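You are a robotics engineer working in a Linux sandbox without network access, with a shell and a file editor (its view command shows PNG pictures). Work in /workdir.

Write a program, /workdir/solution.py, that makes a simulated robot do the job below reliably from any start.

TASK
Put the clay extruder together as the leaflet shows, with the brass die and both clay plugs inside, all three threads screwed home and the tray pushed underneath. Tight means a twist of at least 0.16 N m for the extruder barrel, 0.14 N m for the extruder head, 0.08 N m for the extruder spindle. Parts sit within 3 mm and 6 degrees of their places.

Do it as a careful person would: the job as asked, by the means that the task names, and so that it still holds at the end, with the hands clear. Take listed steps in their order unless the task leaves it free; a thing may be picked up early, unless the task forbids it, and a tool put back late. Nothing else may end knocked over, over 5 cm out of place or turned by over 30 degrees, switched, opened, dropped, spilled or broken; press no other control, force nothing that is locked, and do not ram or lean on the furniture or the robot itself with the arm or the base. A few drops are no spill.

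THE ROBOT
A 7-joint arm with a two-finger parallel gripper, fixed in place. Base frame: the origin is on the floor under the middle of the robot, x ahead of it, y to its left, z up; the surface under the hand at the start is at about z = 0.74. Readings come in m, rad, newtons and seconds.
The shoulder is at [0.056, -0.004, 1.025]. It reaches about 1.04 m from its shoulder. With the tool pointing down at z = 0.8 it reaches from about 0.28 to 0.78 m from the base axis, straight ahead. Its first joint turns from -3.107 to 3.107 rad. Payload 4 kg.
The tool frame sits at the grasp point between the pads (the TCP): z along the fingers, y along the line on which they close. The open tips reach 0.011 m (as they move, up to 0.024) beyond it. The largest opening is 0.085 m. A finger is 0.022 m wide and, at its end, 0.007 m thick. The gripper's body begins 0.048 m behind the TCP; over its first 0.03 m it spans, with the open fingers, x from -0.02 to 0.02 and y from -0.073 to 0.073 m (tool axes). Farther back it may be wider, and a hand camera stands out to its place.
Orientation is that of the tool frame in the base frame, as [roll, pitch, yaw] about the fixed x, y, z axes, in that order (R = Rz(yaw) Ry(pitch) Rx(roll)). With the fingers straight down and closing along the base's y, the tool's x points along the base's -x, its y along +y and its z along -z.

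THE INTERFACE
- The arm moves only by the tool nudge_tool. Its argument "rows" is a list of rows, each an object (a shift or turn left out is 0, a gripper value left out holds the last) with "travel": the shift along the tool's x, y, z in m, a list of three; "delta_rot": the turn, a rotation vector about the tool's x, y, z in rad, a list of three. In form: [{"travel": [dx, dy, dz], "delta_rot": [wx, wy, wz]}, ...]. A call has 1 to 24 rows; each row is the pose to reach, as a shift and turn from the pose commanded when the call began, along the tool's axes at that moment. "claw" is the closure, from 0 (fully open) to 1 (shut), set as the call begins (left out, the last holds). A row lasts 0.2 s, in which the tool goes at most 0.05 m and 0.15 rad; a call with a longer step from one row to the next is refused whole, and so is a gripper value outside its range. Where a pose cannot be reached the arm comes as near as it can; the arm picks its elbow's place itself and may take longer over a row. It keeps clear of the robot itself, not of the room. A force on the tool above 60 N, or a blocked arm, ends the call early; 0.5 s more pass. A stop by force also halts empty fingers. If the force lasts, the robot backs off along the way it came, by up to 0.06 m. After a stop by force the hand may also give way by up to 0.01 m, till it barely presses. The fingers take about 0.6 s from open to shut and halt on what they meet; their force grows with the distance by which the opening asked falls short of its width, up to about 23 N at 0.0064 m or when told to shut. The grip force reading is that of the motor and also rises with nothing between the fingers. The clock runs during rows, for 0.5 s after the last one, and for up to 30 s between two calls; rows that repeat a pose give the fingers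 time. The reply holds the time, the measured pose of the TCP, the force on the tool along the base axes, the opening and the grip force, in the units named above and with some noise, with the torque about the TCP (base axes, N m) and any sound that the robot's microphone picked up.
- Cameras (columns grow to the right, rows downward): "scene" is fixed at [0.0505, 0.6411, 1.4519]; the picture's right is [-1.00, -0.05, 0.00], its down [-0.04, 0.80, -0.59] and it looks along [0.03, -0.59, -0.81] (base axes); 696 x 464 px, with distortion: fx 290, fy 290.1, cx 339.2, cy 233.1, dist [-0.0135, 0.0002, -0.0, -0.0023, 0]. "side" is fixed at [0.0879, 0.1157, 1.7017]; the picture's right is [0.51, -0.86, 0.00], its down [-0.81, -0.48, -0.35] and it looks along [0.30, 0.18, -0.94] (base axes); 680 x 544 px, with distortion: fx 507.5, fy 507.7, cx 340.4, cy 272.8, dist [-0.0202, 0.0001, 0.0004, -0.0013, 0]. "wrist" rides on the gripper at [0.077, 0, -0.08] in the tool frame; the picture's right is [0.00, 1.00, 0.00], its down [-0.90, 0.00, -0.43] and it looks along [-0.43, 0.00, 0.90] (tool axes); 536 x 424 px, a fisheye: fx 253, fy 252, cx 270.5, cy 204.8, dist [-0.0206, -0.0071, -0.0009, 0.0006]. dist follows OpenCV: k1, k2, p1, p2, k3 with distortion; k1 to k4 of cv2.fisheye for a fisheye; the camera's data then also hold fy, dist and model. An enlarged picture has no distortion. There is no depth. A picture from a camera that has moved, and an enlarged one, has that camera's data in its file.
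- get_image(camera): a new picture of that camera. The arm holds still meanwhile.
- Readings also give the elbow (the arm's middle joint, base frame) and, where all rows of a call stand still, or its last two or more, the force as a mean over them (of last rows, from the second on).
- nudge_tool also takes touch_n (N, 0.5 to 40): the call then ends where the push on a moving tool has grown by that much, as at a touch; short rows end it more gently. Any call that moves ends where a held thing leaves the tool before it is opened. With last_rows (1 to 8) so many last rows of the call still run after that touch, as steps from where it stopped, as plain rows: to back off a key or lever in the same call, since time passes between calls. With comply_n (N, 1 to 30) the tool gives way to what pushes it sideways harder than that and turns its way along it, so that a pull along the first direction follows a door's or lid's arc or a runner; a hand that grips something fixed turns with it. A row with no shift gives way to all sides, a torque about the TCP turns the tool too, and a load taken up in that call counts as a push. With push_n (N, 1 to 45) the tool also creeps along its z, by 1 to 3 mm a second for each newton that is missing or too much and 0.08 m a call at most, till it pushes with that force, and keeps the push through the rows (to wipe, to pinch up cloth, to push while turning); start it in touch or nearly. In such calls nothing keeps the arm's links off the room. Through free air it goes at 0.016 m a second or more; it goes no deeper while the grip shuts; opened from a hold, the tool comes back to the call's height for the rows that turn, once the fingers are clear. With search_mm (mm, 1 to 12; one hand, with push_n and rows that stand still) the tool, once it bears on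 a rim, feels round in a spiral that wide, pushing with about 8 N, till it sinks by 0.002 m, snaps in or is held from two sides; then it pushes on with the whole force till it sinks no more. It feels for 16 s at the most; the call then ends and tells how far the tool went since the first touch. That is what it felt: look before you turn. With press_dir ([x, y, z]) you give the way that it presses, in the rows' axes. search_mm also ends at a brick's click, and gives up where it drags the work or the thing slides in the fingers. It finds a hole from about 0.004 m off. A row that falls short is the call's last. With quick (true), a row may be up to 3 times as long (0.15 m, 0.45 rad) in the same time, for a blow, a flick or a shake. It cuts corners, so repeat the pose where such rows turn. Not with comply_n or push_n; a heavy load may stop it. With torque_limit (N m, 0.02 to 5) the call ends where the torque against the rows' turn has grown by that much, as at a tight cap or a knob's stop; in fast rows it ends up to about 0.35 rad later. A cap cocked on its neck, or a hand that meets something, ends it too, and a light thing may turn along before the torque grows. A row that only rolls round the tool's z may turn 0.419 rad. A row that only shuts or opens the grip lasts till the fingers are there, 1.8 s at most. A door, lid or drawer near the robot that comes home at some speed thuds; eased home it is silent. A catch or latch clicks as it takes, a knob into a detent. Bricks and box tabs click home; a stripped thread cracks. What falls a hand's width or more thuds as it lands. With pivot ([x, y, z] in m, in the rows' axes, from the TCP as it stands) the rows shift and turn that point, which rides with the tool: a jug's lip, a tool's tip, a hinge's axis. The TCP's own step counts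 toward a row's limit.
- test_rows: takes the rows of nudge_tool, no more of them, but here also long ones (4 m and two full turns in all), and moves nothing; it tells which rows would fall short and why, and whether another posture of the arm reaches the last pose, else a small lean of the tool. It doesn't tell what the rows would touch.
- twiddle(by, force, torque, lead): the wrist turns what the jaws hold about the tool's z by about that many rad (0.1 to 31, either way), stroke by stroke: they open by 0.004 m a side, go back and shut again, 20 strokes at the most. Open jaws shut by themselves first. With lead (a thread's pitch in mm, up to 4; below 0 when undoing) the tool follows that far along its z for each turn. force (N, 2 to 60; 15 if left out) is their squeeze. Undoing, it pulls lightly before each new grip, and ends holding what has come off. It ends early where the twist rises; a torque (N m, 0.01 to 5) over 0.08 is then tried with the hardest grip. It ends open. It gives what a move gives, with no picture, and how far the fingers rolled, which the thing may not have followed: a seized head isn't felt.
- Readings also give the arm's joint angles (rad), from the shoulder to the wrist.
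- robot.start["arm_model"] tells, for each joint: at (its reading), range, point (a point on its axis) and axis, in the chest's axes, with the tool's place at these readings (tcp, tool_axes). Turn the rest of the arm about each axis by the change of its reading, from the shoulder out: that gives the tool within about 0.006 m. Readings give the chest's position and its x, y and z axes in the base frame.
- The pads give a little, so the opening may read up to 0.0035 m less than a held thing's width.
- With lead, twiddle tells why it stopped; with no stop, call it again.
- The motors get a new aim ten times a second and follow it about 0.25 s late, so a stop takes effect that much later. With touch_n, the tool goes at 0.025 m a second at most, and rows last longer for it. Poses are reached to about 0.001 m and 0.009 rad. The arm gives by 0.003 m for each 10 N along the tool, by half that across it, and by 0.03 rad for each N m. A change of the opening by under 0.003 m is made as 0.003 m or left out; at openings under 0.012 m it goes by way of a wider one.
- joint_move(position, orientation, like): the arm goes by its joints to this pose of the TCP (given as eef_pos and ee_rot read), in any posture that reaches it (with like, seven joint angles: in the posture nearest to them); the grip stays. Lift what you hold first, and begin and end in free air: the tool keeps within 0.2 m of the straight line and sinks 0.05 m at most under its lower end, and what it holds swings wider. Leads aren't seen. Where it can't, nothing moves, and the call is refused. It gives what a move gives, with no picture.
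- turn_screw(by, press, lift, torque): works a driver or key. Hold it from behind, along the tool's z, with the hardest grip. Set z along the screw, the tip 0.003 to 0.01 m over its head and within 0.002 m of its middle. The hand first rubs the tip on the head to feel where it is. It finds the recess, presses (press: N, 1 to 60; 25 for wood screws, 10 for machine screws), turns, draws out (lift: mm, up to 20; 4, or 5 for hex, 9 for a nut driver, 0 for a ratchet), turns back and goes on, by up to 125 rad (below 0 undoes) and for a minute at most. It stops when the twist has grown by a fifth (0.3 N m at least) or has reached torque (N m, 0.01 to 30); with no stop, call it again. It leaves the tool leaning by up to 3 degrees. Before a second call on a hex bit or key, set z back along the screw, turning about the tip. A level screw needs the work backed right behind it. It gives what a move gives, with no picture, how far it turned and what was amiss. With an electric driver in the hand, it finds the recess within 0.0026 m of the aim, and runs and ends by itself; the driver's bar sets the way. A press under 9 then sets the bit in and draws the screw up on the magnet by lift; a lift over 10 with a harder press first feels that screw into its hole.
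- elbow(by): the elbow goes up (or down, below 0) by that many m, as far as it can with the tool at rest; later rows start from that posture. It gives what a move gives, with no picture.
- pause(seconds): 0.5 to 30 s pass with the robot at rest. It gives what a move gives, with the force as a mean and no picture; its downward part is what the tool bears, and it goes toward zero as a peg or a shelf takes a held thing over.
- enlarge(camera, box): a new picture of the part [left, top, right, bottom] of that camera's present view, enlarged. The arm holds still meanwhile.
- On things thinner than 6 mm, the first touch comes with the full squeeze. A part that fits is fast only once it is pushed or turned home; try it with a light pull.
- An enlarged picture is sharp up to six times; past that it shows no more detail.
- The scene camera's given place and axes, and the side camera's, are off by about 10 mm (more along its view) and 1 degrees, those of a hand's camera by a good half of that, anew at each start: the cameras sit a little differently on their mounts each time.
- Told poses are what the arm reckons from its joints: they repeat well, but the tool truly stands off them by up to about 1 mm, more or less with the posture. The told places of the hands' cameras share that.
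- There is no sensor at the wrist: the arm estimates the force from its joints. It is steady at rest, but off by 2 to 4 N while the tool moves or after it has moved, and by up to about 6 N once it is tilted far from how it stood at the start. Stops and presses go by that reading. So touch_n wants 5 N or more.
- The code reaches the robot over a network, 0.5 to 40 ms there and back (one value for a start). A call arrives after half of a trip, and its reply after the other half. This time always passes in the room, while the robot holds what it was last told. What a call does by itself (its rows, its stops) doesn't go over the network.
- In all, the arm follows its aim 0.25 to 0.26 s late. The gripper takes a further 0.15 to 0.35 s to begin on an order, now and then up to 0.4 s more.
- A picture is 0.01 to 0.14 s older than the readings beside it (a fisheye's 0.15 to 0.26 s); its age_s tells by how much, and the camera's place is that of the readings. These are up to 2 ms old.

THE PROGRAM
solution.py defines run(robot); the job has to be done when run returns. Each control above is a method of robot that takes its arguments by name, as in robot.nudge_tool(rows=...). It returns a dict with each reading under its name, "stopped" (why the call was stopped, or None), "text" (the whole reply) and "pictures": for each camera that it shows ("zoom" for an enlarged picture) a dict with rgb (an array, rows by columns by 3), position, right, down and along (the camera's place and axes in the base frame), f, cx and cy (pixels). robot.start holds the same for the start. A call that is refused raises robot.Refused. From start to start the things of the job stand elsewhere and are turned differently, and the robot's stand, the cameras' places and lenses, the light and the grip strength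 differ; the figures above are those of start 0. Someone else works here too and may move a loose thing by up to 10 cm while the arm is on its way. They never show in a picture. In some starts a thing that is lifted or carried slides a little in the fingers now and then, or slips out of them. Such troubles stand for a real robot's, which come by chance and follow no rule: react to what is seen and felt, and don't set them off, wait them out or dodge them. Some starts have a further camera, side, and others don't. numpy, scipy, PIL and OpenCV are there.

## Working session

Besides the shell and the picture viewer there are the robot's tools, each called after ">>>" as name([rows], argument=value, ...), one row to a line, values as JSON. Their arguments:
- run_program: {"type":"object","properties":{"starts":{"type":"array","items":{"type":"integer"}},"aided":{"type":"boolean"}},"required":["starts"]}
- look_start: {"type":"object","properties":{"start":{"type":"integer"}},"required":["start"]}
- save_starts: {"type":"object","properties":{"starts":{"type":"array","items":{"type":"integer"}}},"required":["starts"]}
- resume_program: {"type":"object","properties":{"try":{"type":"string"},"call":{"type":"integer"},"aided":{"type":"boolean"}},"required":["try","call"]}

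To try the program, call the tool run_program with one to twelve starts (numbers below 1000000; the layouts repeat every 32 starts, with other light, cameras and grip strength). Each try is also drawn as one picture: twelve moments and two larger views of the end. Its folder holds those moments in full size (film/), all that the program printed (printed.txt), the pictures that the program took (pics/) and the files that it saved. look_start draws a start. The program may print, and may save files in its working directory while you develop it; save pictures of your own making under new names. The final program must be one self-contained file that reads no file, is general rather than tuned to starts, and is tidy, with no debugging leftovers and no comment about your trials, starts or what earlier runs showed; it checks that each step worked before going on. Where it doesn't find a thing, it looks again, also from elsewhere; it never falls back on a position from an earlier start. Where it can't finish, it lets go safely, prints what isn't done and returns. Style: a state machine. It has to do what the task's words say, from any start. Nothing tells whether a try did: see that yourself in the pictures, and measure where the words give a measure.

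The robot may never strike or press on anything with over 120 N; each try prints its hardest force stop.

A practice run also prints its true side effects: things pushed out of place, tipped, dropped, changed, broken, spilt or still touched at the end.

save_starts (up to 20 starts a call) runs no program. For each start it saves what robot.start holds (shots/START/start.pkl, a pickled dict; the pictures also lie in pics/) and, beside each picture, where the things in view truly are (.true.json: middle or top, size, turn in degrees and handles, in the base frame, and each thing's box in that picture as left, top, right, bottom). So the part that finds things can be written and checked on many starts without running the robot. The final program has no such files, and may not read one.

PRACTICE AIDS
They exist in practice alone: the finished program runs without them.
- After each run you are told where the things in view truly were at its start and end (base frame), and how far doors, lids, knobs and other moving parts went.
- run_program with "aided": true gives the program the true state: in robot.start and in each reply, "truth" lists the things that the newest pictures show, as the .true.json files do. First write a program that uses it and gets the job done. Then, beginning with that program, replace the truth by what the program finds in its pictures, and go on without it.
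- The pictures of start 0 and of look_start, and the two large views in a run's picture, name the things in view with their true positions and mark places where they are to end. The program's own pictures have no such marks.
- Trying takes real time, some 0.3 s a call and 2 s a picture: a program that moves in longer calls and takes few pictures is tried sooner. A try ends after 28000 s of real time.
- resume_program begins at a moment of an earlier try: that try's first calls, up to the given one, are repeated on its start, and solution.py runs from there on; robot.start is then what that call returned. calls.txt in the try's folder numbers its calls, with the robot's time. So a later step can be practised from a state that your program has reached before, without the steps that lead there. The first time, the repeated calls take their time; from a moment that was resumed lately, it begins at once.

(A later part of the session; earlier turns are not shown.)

View /workdir/runs/030_start407/film.png

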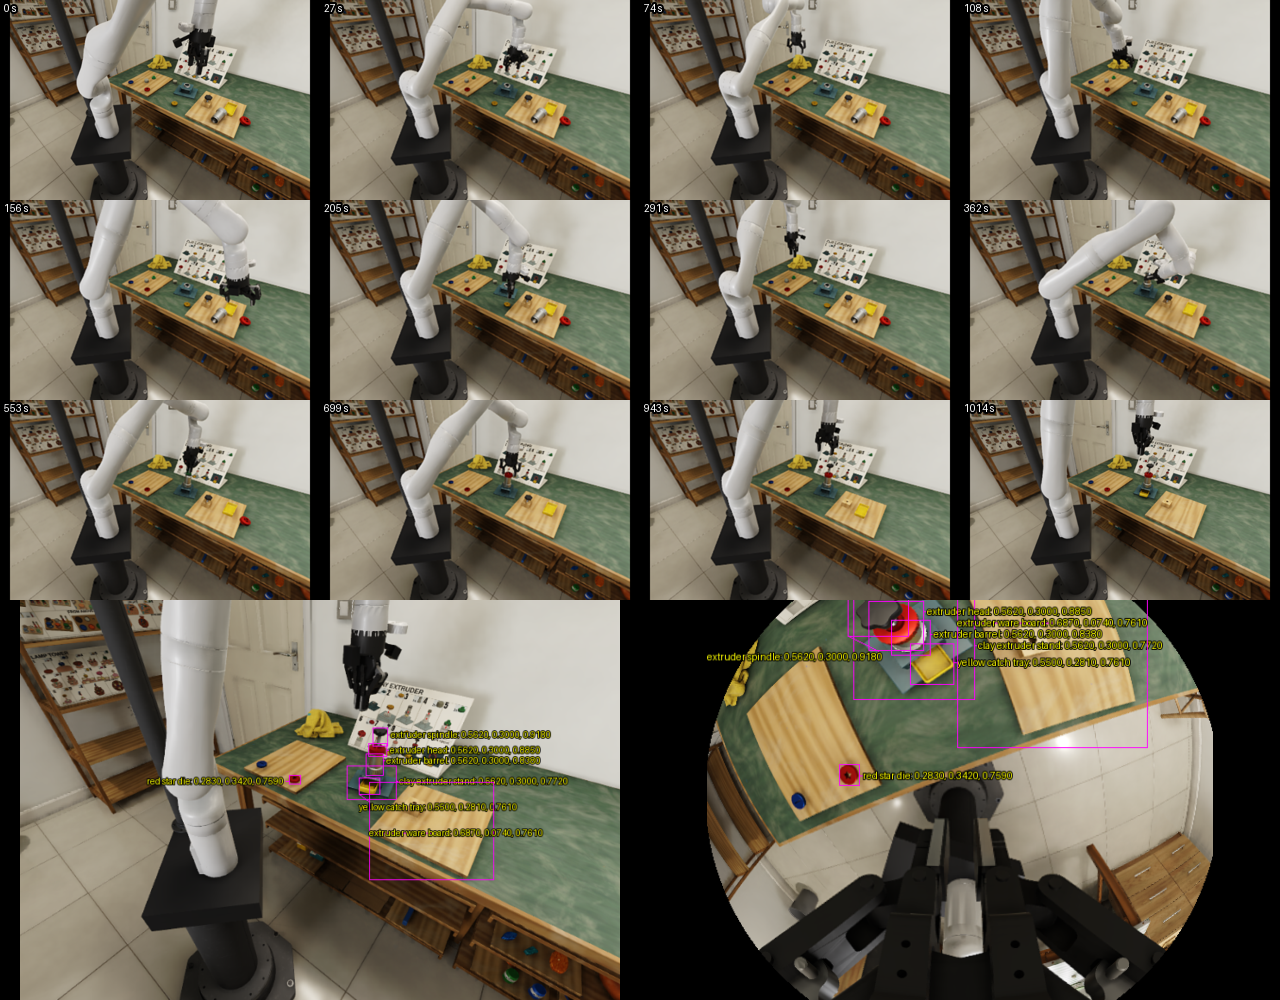

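>>> run_program(starts=[417,418,419,420,421,422,423,424,425,426,427,428], aided=false)

```text
start 417: the program ran to its end; ended at 713 s after 295 calls; force stops 0; side effects: none; picture: runs/031_start417/film.png
truly, at the start (base frame, m): clay extruder stand middle [0.57, 0.32, 0.772], turned -40.0 degrees; brass twig die middle [0.458, 0.401, 0.75], turned 82.0 degrees; grey clay plug middle [0.453, 0.574, 0.763], turned -109.0 degrees; grey clay plug middle [0.335, 0.494, 0.763], turned 133.0 degrees; extruder piston middle [0.431, 0.246, 0.752], turned -127.0 degrees; yellow catch tray middle [0.797, 0.101, 0.762], turned -50.0 degrees; extruder barrel middle [0.5, 0.181, 0.766], turned -68.0 degrees; extruder head middle [0.664, 0.046, 0.765], turned -14.0 degrees; extruder spindle middle [0.683, 0.174, 0.785], turned -50.0 degrees; red star die middle [0.328, 0.37, 0.759], turned -47.0 degrees; extruder ware board middle [0.728, 0.121, 0.761], turned -50.0 degrees; die ware board middle [0.35, 0.507, 0.746], turned -47.0 degrees
truly, at the end (base frame, m): clay extruder stand middle [0.57, 0.32, 0.772], turned -40.0 degrees; brass twig die middle [0.571, 0.319, 0.807], turned -15.0 degrees; grey clay plug middle [0.57, 0.32, 0.848], turned -140.0 degrees; grey clay plug middle [0.571, 0.319, 0.825], turned 111.0 degrees; extruder piston middle [0.57, 0.32, 0.872], turned -127.0 degrees; yellow catch tray middle [0.555, 0.304, 0.761], turned -41.0 degrees; extruder barrel middle [0.57, 0.32, 0.838], turned -91.0 degrees; extruder head middle [0.57, 0.32, 0.885], turned 78.0 degrees; extruder spindle middle [0.57, 0.32, 0.918], turned 18.0 degrees; red star die middle [0.328, 0.37, 0.759], turned -47.0 degrees
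The extruder is assembled.

start 418: the program ran to its end; ended at 699 s after 282 calls; force stops 0; side effects: none; picture: runs/031_start418/film.png
truly, at the start (base frame, m): clay extruder stand middle [0.538, 0.42, 0.772], turned -42.0 degrees; brass twig die middle [0.344, 0.396, 0.747], turned -160.0 degrees; grey clay plug middle [0.485, 0.547, 0.751], turned 55.0 degrees; grey clay plug middle [0.3, 0.619, 0.763], turned 135.0 degrees; extruder piston middle [0.15, 0.54, 0.752], turned 171.0 degrees; yellow catch tray middle [0.774, 0.209, 0.762], turned -46.0 degrees; extruder barrel middle [0.649, 0.096, 0.777], turned 117.0 degrees; extruder head middle [0.429, 0.264, 0.753], turned 43.0 degrees; extruder spindle middle [0.656, 0.276, 0.785], turned -46.0 degrees; extruder ware board middle [0.704, 0.225, 0.761], turned -46.0 degrees; red star die middle [0.297, 0.496, 0.759], turned -45.0 degrees
truly, at the end (base frame, m): clay extruder stand middle [0.537, 0.42, 0.772], turned -42.0 degrees; brass twig die middle [0.536, 0.421, 0.807], turned -172.0 degrees; grey clay plug middle [0.536, 0.42, 0.848], turned -16.0 degrees; grey clay plug middle [0.537, 0.42, 0.825], turned 100.0 degrees; extruder piston middle [0.536, 0.421, 0.872], turned 151.0 degrees; yellow catch tray middle [0.523, 0.402, 0.761], turned -42.0 degrees; extruder barrel middle [0.537, 0.42, 0.838], turned 153.0 degrees; extruder head middle [0.537, 0.42, 0.885], turned 101.0 degrees; extruder spindle middle [0.537, 0.42, 0.918], turned -13.0 degrees; red star die middle [0.297, 0.496, 0.759], turned -45.0 degrees
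The extruder is assembled.

start 419: the program ran to its end; ended at 961 s after 427 calls; force stops 0; side effects: none; picture: runs/031_start419/film.png
truly, at the start (base frame, m): clay extruder stand middle [0.449, 0.373, 0.772], turned -54.0 degrees; brass twig die middle [0.231, 0.632, 0.759], turned 100.0 degrees; grey clay plug middle [0.416, 0.588, 0.763], turned 45.0 degrees; grey clay plug middle [0.231, 0.544, 0.763], turned 137.0 degrees; extruder piston middle [0.346, 0.31, 0.752], turned 135.0 degrees; yellow catch tray middle [0.698, 0.137, 0.762], turned -48.0 degrees; extruder barrel middle [0.54, 0.302, 0.766], turned 127.0 degrees; extruder head middle [0.401, 0.235, 0.753], turned 44.0 degrees; extruder spindle middle [0.581, 0.207, 0.785], turned -48.0 degrees; red star die middle [0.232, 0.42, 0.759], turned -43.0 degrees; die ware board middle [0.244, 0.558, 0.746], turned -43.0 degrees; blue ribbon die middle [0.107, 0.535, 0.759], turned -43.0 degrees
truly, at the end (base frame, m): clay extruder stand middle [0.449, 0.373, 0.772], turned -54.0 degrees; brass twig die middle [0.449, 0.373, 0.807], turned 61.0 degrees; grey clay plug middle [0.448, 0.372, 0.848], turned -89.0 degrees; grey clay plug middle [0.449, 0.373, 0.825], turned 103.0 degrees; extruder piston middle [0.449, 0.372, 0.872], turned 112.0 degrees; yellow catch tray middle [0.431, 0.36, 0.761], turned 126.0 degrees; extruder barrel middle [0.449, 0.373, 0.838], turned 117.0 degrees; extruder head middle [0.449, 0.373, 0.885], turned 94.0 degrees; extruder spindle middle [0.449, 0.373, 0.918], turned 21.0 degrees; red star die middle [0.232, 0.42, 0.759], turned -43.0 degrees; die ware board middle [0.244, 0.558, 0.746], turned -43.0 degrees
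fetch: the fingers did not close on the plug as they should
fetch: the tray is not to be seen
The extruder is assembled.

start 420: the program ran to its end; ended at 794 s after 322 calls; force stops 0; side effects: none; picture: runs/031_start420/film.png
truly, at the start (base frame, m): clay extruder stand middle [0.478, 0.485, 0.772], turned -76.0 degrees; brass twig die middle [0.338, 0.56, 0.759], turned 179.0 degrees; grey clay plug middle [0.361, 0.339, 0.751], turned 81.0 degrees; grey clay plug middle [0.27, 0.638, 0.763], turned 133.0 degrees; extruder piston middle [0.155, 0.514, 0.752], turned -43.0 degrees; yellow catch tray middle [0.739, 0.244, 0.762], turned -45.0 degrees; extruder barrel middle [0.594, 0.485, 0.766], turned -45.0 degrees; extruder head middle [0.647, 0.103, 0.765], turned -44.0 degrees; extruder spindle middle [0.619, 0.308, 0.785], turned -45.0 degrees; red star die middle [0.262, 0.514, 0.759], turned -47.0 degrees; blue ribbon die middle [0.147, 0.639, 0.759], turned -47.0 degrees; die ware board middle [0.285, 0.651, 0.746], turned -47.0 degrees
truly, at the end (base frame, m): clay extruder stand middle [0.478, 0.485, 0.772], turned -76.0 degrees; brass twig die middle [0.478, 0.485, 0.807], turned 165.0 degrees; grey clay plug middle [0.478, 0.484, 0.848], turned 74.0 degrees; grey clay plug middle [0.477, 0.485, 0.825], turned 101.0 degrees; extruder piston middle [0.477, 0.485, 0.872], turned -71.0 degrees; yellow catch tray middle [0.456, 0.479, 0.761], turned 104.0 degrees; extruder barrel middle [0.478, 0.485, 0.838], turned 69.0 degrees; extruder head middle [0.478, 0.485, 0.885], turned 55.0 degrees; extruder spindle middle [0.478, 0.485, 0.918], turned -16.0 degrees; red star die middle [0.262, 0.514, 0.759], turned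 -47.0 degrees
The extruder is assembled.

start 421: the program ran to its end; ended at 706 s after 278 calls; force stops 0; side effects: none; picture: runs/031_start421/film.png
truly, at the start (base frame, m): clay extruder stand middle [0.476, 0.366, 0.772], turned -42.0 degrees; brass twig die middle [0.159, 0.595, 0.759], turned 109.0 degrees; grey clay plug middle [0.288, 0.598, 0.763], turned 169.0 degrees; grey clay plug middle [0.232, 0.531, 0.763], turned 136.0 degrees; extruder piston middle [0.19, 0.46, 0.764], turned -98.0 degrees; yellow catch tray middle [0.704, 0.138, 0.762], turned -45.0 degrees; extruder barrel middle [0.522, 0.157, 0.777], turned -14.0 degrees; extruder head middle [0.608, 0.4, 0.753], turned -61.0 degrees; extruder spindle middle [0.583, 0.202, 0.785], turned -45.0 degrees; red star die middle [0.23, 0.408, 0.759], turned -44.0 degrees; blue ribbon die middle [0.109, 0.527, 0.759], turned -44.0 degrees; die ware board middle [0.246, 0.546, 0.746], turned -44.0 degrees
truly, at the end (base frame, m): clay extruder stand middle [0.476, 0.366, 0.772], turned -42.0 degrees; brass twig die middle [0.476, 0.365, 0.807], turned 81.0 degrees; grey clay plug middle [0.476, 0.367, 0.848], turned 137.0 degrees; grey clay plug middle [0.476, 0.365, 0.825], turned 98.0 degrees; extruder piston middle [0.476, 0.366, 0.872], turned -154.0 degrees; yellow catch tray middle [0.462, 0.349, 0.761], turned 138.0 degrees; extruder barrel middle [0.476, 0.366, 0.838], turned 139.0 degrees; extruder head middle [0.476, 0.366, 0.885], turned -3.0 degrees; extruder spindle middle [0.476, 0.366, 0.918], turned 15.0 degrees; red star die middle [0.23, 0.408, 0.759], turned -44.0 degrees; extruder ware board middle [0.633, 0.152, 0.761], turned -45.0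 degrees
The extruder is assembled.

start 422: the program ran to its end; ended at 781 s after 336 calls; force stops 0; side effects: none; picture: runs/031_start422/film.png
truly, at the start (base frame, m): clay extruder stand middle [0.493, 0.42, 0.772], turned -40.0 degrees; brass twig die middle [0.326, 0.649, 0.759], turned 168.0 degrees; grey clay plug middle [0.387, 0.591, 0.763], turned -5.0 degrees; grey clay plug middle [0.277, 0.568, 0.763], turned 131.0 degrees; extruder piston middle [0.417, 0.335, 0.752], turned 177.0 degrees; yellow catch tray middle [0.73, 0.164, 0.762], turned -45.0 degrees; extruder barrel middle [0.582, 0.353, 0.766], turned 134.0 degrees; extruder head middle [0.778, 0.266, 0.765], turned -58.0 degrees; extruder spindle middle [0.61, 0.227, 0.785], turned -45.0 degrees; red star die middle [0.265, 0.445, 0.759], turned -49.0 degrees; blue ribbon die middle [0.154, 0.573, 0.759], turned -49.0 degrees; die ware board middle [0.293, 0.582, 0.746], turned -49.0 degrees
truly, at the end (base frame, m): clay extruder stand middle [0.493, 0.42, 0.772], turned -39.0 degrees; brass twig die middle [0.493, 0.421, 0.807], turned 145.0 degrees; grey clay plug middle [0.492, 0.421, 0.848], turned -8.0 degrees; grey clay plug middle [0.494, 0.421, 0.825], turned 109.0 degrees; extruder piston middle [0.492, 0.42, 0.872], turned -148.0 degrees; yellow catch tray middle [0.478, 0.404, 0.761], turned 141.0 degrees; extruder barrel middle [0.493, 0.42, 0.838], turned 100.0 degrees; extruder head middle [0.493, 0.42, 0.885], turned 5.0 degrees; extruder spindle middle [0.493, 0.42, 0.918], turned 20.0 degrees; red star die middle [0.265, 0.445, 0.759], turned -49.0 degrees; extruder ware board middle [0.66, 0.177, 0.761], turned -45.0 degrees
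slide_tray: the arm was stopped on its way: stopped in row 16: the held thing left the tool; the commanded pose is now the measured one
The extruder is assembled.

start 423: the program ran to its end; ended at 795 s after 319 calls; force stops 0; side effects: none; picture: runs/031_start423/film.png
truly, at the start (base frame, m): clay extruder stand middle [0.439, 0.376, 0.772], turned -49.0 degrees; brass twig die middle [0.323, 0.575, 0.759], turned -172.0 degrees; grey clay plug middle [0.48, 0.511, 0.751], turned 161.0 degrees; grey clay plug middle [0.226, 0.54, 0.763], turned 131.0 degrees; extruder piston middle [0.338, 0.301, 0.752], turned 169.0 degrees; yellow catch tray middle [0.704, 0.133, 0.762], turned -48.0 degrees; extruder barrel middle [0.727, 0.298, 0.773], turned 42.0 degrees; extruder head middle [0.493, 0.22, 0.762], turned 8.0 degrees; extruder spindle middle [0.588, 0.203, 0.785], turned -48.0 degrees; extruder ware board middle [0.635, 0.151, 0.761], turned -48.0 degrees
truly, at the end (base frame, m): clay extruder stand middle [0.439, 0.376, 0.772], turned -48.0 degrees; brass twig die middle [0.44, 0.376, 0.807], turned 170.0 degrees; grey clay plug middle [0.439, 0.375, 0.848], turned 156.0 degrees; grey clay plug middle [0.44, 0.375, 0.825], turned 91.0 degrees; extruder piston middle [0.439, 0.376, 0.872], turned 139.0 degrees; yellow catch tray middle [0.422, 0.362, 0.761], turned 132.0 degrees; extruder barrel middle [0.439, 0.376, 0.838], turned -71.0 degrees; extruder head middle [0.439, 0.376, 0.885], turned 166.0 degrees; extruder spindle middle [0.439, 0.376, 0.918], turned 29.0 degrees; red star die middle [0.213, 0.417, 0.759], turned -49.0 degrees; die ware board middle [0.241, 0.553, 0.746], turned -49.0 degrees
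The extruder is assembled.

start 424: the program ran to its end; ended at 706 s after 296 calls; force stops 0; side effects: none; picture: runs/031_start424/film.png
truly, at the start (base frame, m): clay extruder stand middle [0.372, 0.426, 0.772], turned -65.0 degrees; brass twig die middle [0.322, 0.57, 0.759], turned -84.0 degrees; grey clay plug middle [0.134, 0.503, 0.763], turned -126.0 degrees; grey clay plug middle [0.123, 0.57, 0.763], turned 129.0 degrees; extruder piston middle [0.251, 0.618, 0.764], turned -108.0 degrees; yellow catch tray middle [0.587, 0.163, 0.762], turned -45.0 degrees; extruder barrel middle [0.463, 0.043, 0.777], turned 169.0 degrees; extruder head middle [0.283, 0.18, 0.753], turned 3.0 degrees; extruder spindle middle [0.467, 0.226, 0.785], turned -45.0 degrees; extruder ware board middle [0.516, 0.177, 0.761], turned -45.0 degrees
truly, at the end (base frame, m): clay extruder stand middle [0.372, 0.426, 0.772], turned -65.0 degrees; brass twig die middle [0.372, 0.427, 0.807], turned -90.0 degrees; grey clay plug middle [0.371, 0.427, 0.848], turned -142.0 degrees; grey clay plug middle [0.372, 0.425, 0.825], turned 83.0 degrees; extruder piston middle [0.372, 0.426, 0.872], turned -129.0 degrees; yellow catch tray middle [0.351, 0.418, 0.761], turned 115.0 degrees; extruder barrel middle [0.372, 0.426, 0.838], turned -69.0 degrees; extruder head middle [0.372, 0.426, 0.885], turned 82.0 degrees; extruder spindle middle [0.372, 0.426, 0.918], turned 36.0 degrees; red star die middle [0.106, 0.447, 0.759], turned -51.0 degrees; die ware board middle [0.139, 0.582, 0.746], turned -51.0 degrees; extruder ware board middle [0.516, 0.177, 0.761], turned -45.0 degrees; extruder leaflet middle [0.545, 0.615, 0.873], turned -42.0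 degrees
The extruder is assembled.

start 425: the program ran to its end; ended at 677 s after 263 calls; force stops 0; side effects: none; picture: runs/031_start425/film.png
truly, at the start (base frame, m): clay extruder stand middle [0.499, 0.412, 0.772], turned -42.0 degrees; brass twig die middle [0.321, 0.494, 0.759], turned 95.0 degrees; grey clay plug middle [0.588, 0.469, 0.751], turned 54.0 degrees; grey clay plug middle [0.256, 0.577, 0.763], turned 126.0 degrees; extruder piston middle [0.224, 0.629, 0.764], turned 39.0 degrees; yellow catch tray middle [0.73, 0.172, 0.762], turned -51.0 degrees; extruder barrel middle [0.815, 0.134, 0.773], turned -57.0 degrees; extruder head middle [0.446, 0.285, 0.753], turned 113.0 degrees; extruder spindle middle [0.618, 0.248, 0.785], turned -51.0 degrees; red star die middle [0.233, 0.455, 0.759], turned -54.0 degrees; die ware board middle [0.272, 0.589, 0.746], turned -54.0 degrees; blue ribbon die middle [0.133, 0.593, 0.759], turned -54.0 degrees
truly, at the end (base frame, m): clay extruder stand middle [0.499, 0.411, 0.772], turned -42.0 degrees; brass twig die middle [0.499, 0.411, 0.807], turned 82.0 degrees; grey clay plug middle [0.5, 0.412, 0.848], turned 59.0 degrees; grey clay plug middle [0.499, 0.412, 0.825], turned 83.0 degrees; extruder piston middle [0.5, 0.412, 0.872], turned 10.0 degrees; yellow catch tray middle [0.485, 0.395, 0.761], turned 138.0 degrees; extruder barrel middle [0.499, 0.411, 0.838], turned -72.0 degrees; extruder head middle [0.499, 0.411, 0.885], turned -172.0 degrees; extruder spindle middle [0.499, 0.411, 0.918], turned 34.0 degrees; red star die middle [0.233, 0.455, 0.759], turned -54.0 degrees
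The extruder is assembled.

start 426: the program ran to its end; ended at 854 s after 384 calls; force stops 0; side effects: none; picture: runs/031_start426/film.png
truly, at the start (base frame, m): clay extruder stand middle [0.463, 0.451, 0.772], turned -32.0 degrees; brass twig die middle [0.281, 0.437, 0.747], turned -165.0 degrees; grey clay plug middle [0.327, 0.325, 0.751], turned 27.0 degrees; grey clay plug middle [0.231, 0.614, 0.763], turned 138.0 degrees; extruder piston middle [0.279, 0.656, 0.764], turned 102.0 degrees; yellow catch tray middle [0.704, 0.209, 0.762], turned -45.0 degrees; extruder barrel middle [0.635, 0.106, 0.777], turned 93.0 degrees; extruder head middle [0.676, 0.33, 0.765], turned 160.0 degrees; extruder spindle middle [0.583, 0.272, 0.785], turned -45.0 degrees; red star die middle [0.234, 0.49, 0.759], turned -42.0 degrees; die ware board middle [0.245, 0.629, 0.746], turned -42.0 degrees; blue ribbon die middle [0.108, 0.605, 0.759], turned -42.0 degrees
truly, at the end (base frame, m): clay extruder stand middle [0.463, 0.451, 0.772], turned -32.0 degrees; brass twig die middle [0.463, 0.451, 0.807], turned 105.0 degrees; grey clay plug middle [0.462, 0.451, 0.848], turned 33.0 degrees; grey clay plug middle [0.464, 0.451, 0.825], turned 98.0 degrees; extruder piston middle [0.463, 0.45, 0.872], turned 67.0 degrees; yellow catch tray middle [0.451, 0.432, 0.761], turned 148.0 degrees; extruder barrel middle [0.463, 0.451, 0.838], turned -78.0 degrees; extruder head middle [0.463, 0.451, 0.885], turned -98.0 degrees; extruder spindle middle [0.463, 0.451, 0.918], turned 28.0 degrees; red star die middle [0.234, 0.49, 0.759], turned -42.0 degrees; extruder ware board middle [0.633, 0.223, 0.761], turned -45.0 degrees
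insert: the arm was stopped on its way: stopped in row 5: the held thing left the tool; the commanded pose is now the measured one
slide_tray: the arm was stopped on its way: stopped in row 23: the held thing left the tool; the commanded pose is now the measured one
fetch: lifting the tray was stopped: stopped in row 5: the held thing left the tool; the commanded pose is now the measured one
The extruder is assembled.

start 427: the program ran to its end; ended at 823 s after 328 calls; force stops 0; side effects: none; picture: runs/031_start427/film.png
truly, at the start (base frame, m): clay extruder stand middle [0.502, 0.327, 0.772], turned -63.0 degrees; brass twig die middle [0.333, 0.193, 0.747], turned 27.0 degrees; grey clay plug middle [0.375, 0.454, 0.763], turned -170.0 degrees; grey clay plug middle [0.265, 0.52, 0.763], turned 119.0 degrees; extruder piston middle [0.362, 0.257, 0.752], turned 106.0 degrees; yellow catch tray middle [0.738, 0.099, 0.762], turned -42.0 degrees; extruder barrel middle [0.584, -0.01, 0.777], turned -11.0 degrees; extruder head middle [0.493, 0.111, 0.765], turned -69.0 degrees; extruder spindle middle [0.615, 0.157, 0.785], turned -42.0 degrees; red star die middle [0.227, 0.402, 0.759], turned -61.0 degrees; extruder ware board middle [0.667, 0.11, 0.761], turned -42.0 degrees
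truly, at the end (base frame, m): clay extruder stand middle [0.502, 0.327, 0.772], turned -63.0 degrees; brass twig die middle [0.502, 0.327, 0.807], turned 56.0 degrees; grey clay plug middle [0.501, 0.327, 0.848], turned 173.0 degrees; grey clay plug middle [0.501, 0.326, 0.825], turned 84.0 degrees; extruder piston middle [0.502, 0.327, 0.872], turned 101.0 degrees; yellow catch tray middle [0.483, 0.316, 0.761], turned 117.0 degrees; extruder barrel middle [0.502, 0.327, 0.838], turned -64.0 degrees; extruder head middle [0.502, 0.327, 0.885], turned -31.0 degrees; extruder spindle middle [0.502, 0.327, 0.918], turned 69.0 degrees; red star die middle [0.227, 0.402, 0.759], turned -61.0 degrees
fetch: the fingers did not close on the die as they should
The extruder is assembled.

start 428: the program ran to its end; ended at 917 s after 386 calls; force stops 0; side effects: none; picture: runs/031_start428/film.png
truly, at the start (base frame, m): clay extruder stand middle [0.491, 0.354, 0.772], turned -51.0 degrees; brass twig die middle [0.181, 0.373, 0.752], turned -25.0 degrees; grey clay plug middle [0.339, 0.532, 0.763], turned -7.0 degrees; grey clay plug middle [0.279, 0.491, 0.763], turned 138.0 degrees; extruder piston middle [0.333, 0.412, 0.764], turned 22.0 degrees; yellow catch tray middle [0.739, 0.103, 0.762], turned -45.0 degrees; extruder barrel middle [0.573, 0.093, 0.777], turned 87.0 degrees; extruder head middle [0.672, -0.084, 0.761], turned 48.0 degrees; extruder spindle middle [0.619, 0.166, 0.785], turned -45.0 degrees; blue ribbon die middle [0.156, 0.481, 0.759], turned -42.0 degrees; red star die middle [0.283, 0.368, 0.759], turned -42.0 degrees; die ware board middle [0.292, 0.506, 0.746], turned -42.0 degrees
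truly, at the end (base frame, m): clay extruder stand middle [0.491, 0.354, 0.772], turned -50.0 degrees; brass twig die middle [0.491, 0.355, 0.807], turned 178.0 degrees; grey clay plug middle [0.49, 0.354, 0.825], turned -24.0 degrees; grey clay plug middle [0.491, 0.353, 0.848], turned 127.0 degrees; extruder piston middle [0.49, 0.354, 0.872], turned -2.0 degrees; yellow catch tray middle [0.474, 0.34, 0.761], turned 129.0 degrees; extruder barrel middle [0.491, 0.354, 0.838], turned -67.0 degrees; extruder head middle [0.491, 0.354, 0.885], turned -144.0 degrees; extruder spindle middle [0.491, 0.354, 0.918], turned 24.0 degrees; red star die middle [0.283, 0.368, 0.759], turned -42.0 degrees; die ware board middle [0.292, 0.506, 0.746], turned -42.0 degrees
insert: the arm was stopped on its way: stopped in row 7: the held thing left the tool; the commanded pose is now the measured one
The extruder is assembled.
```

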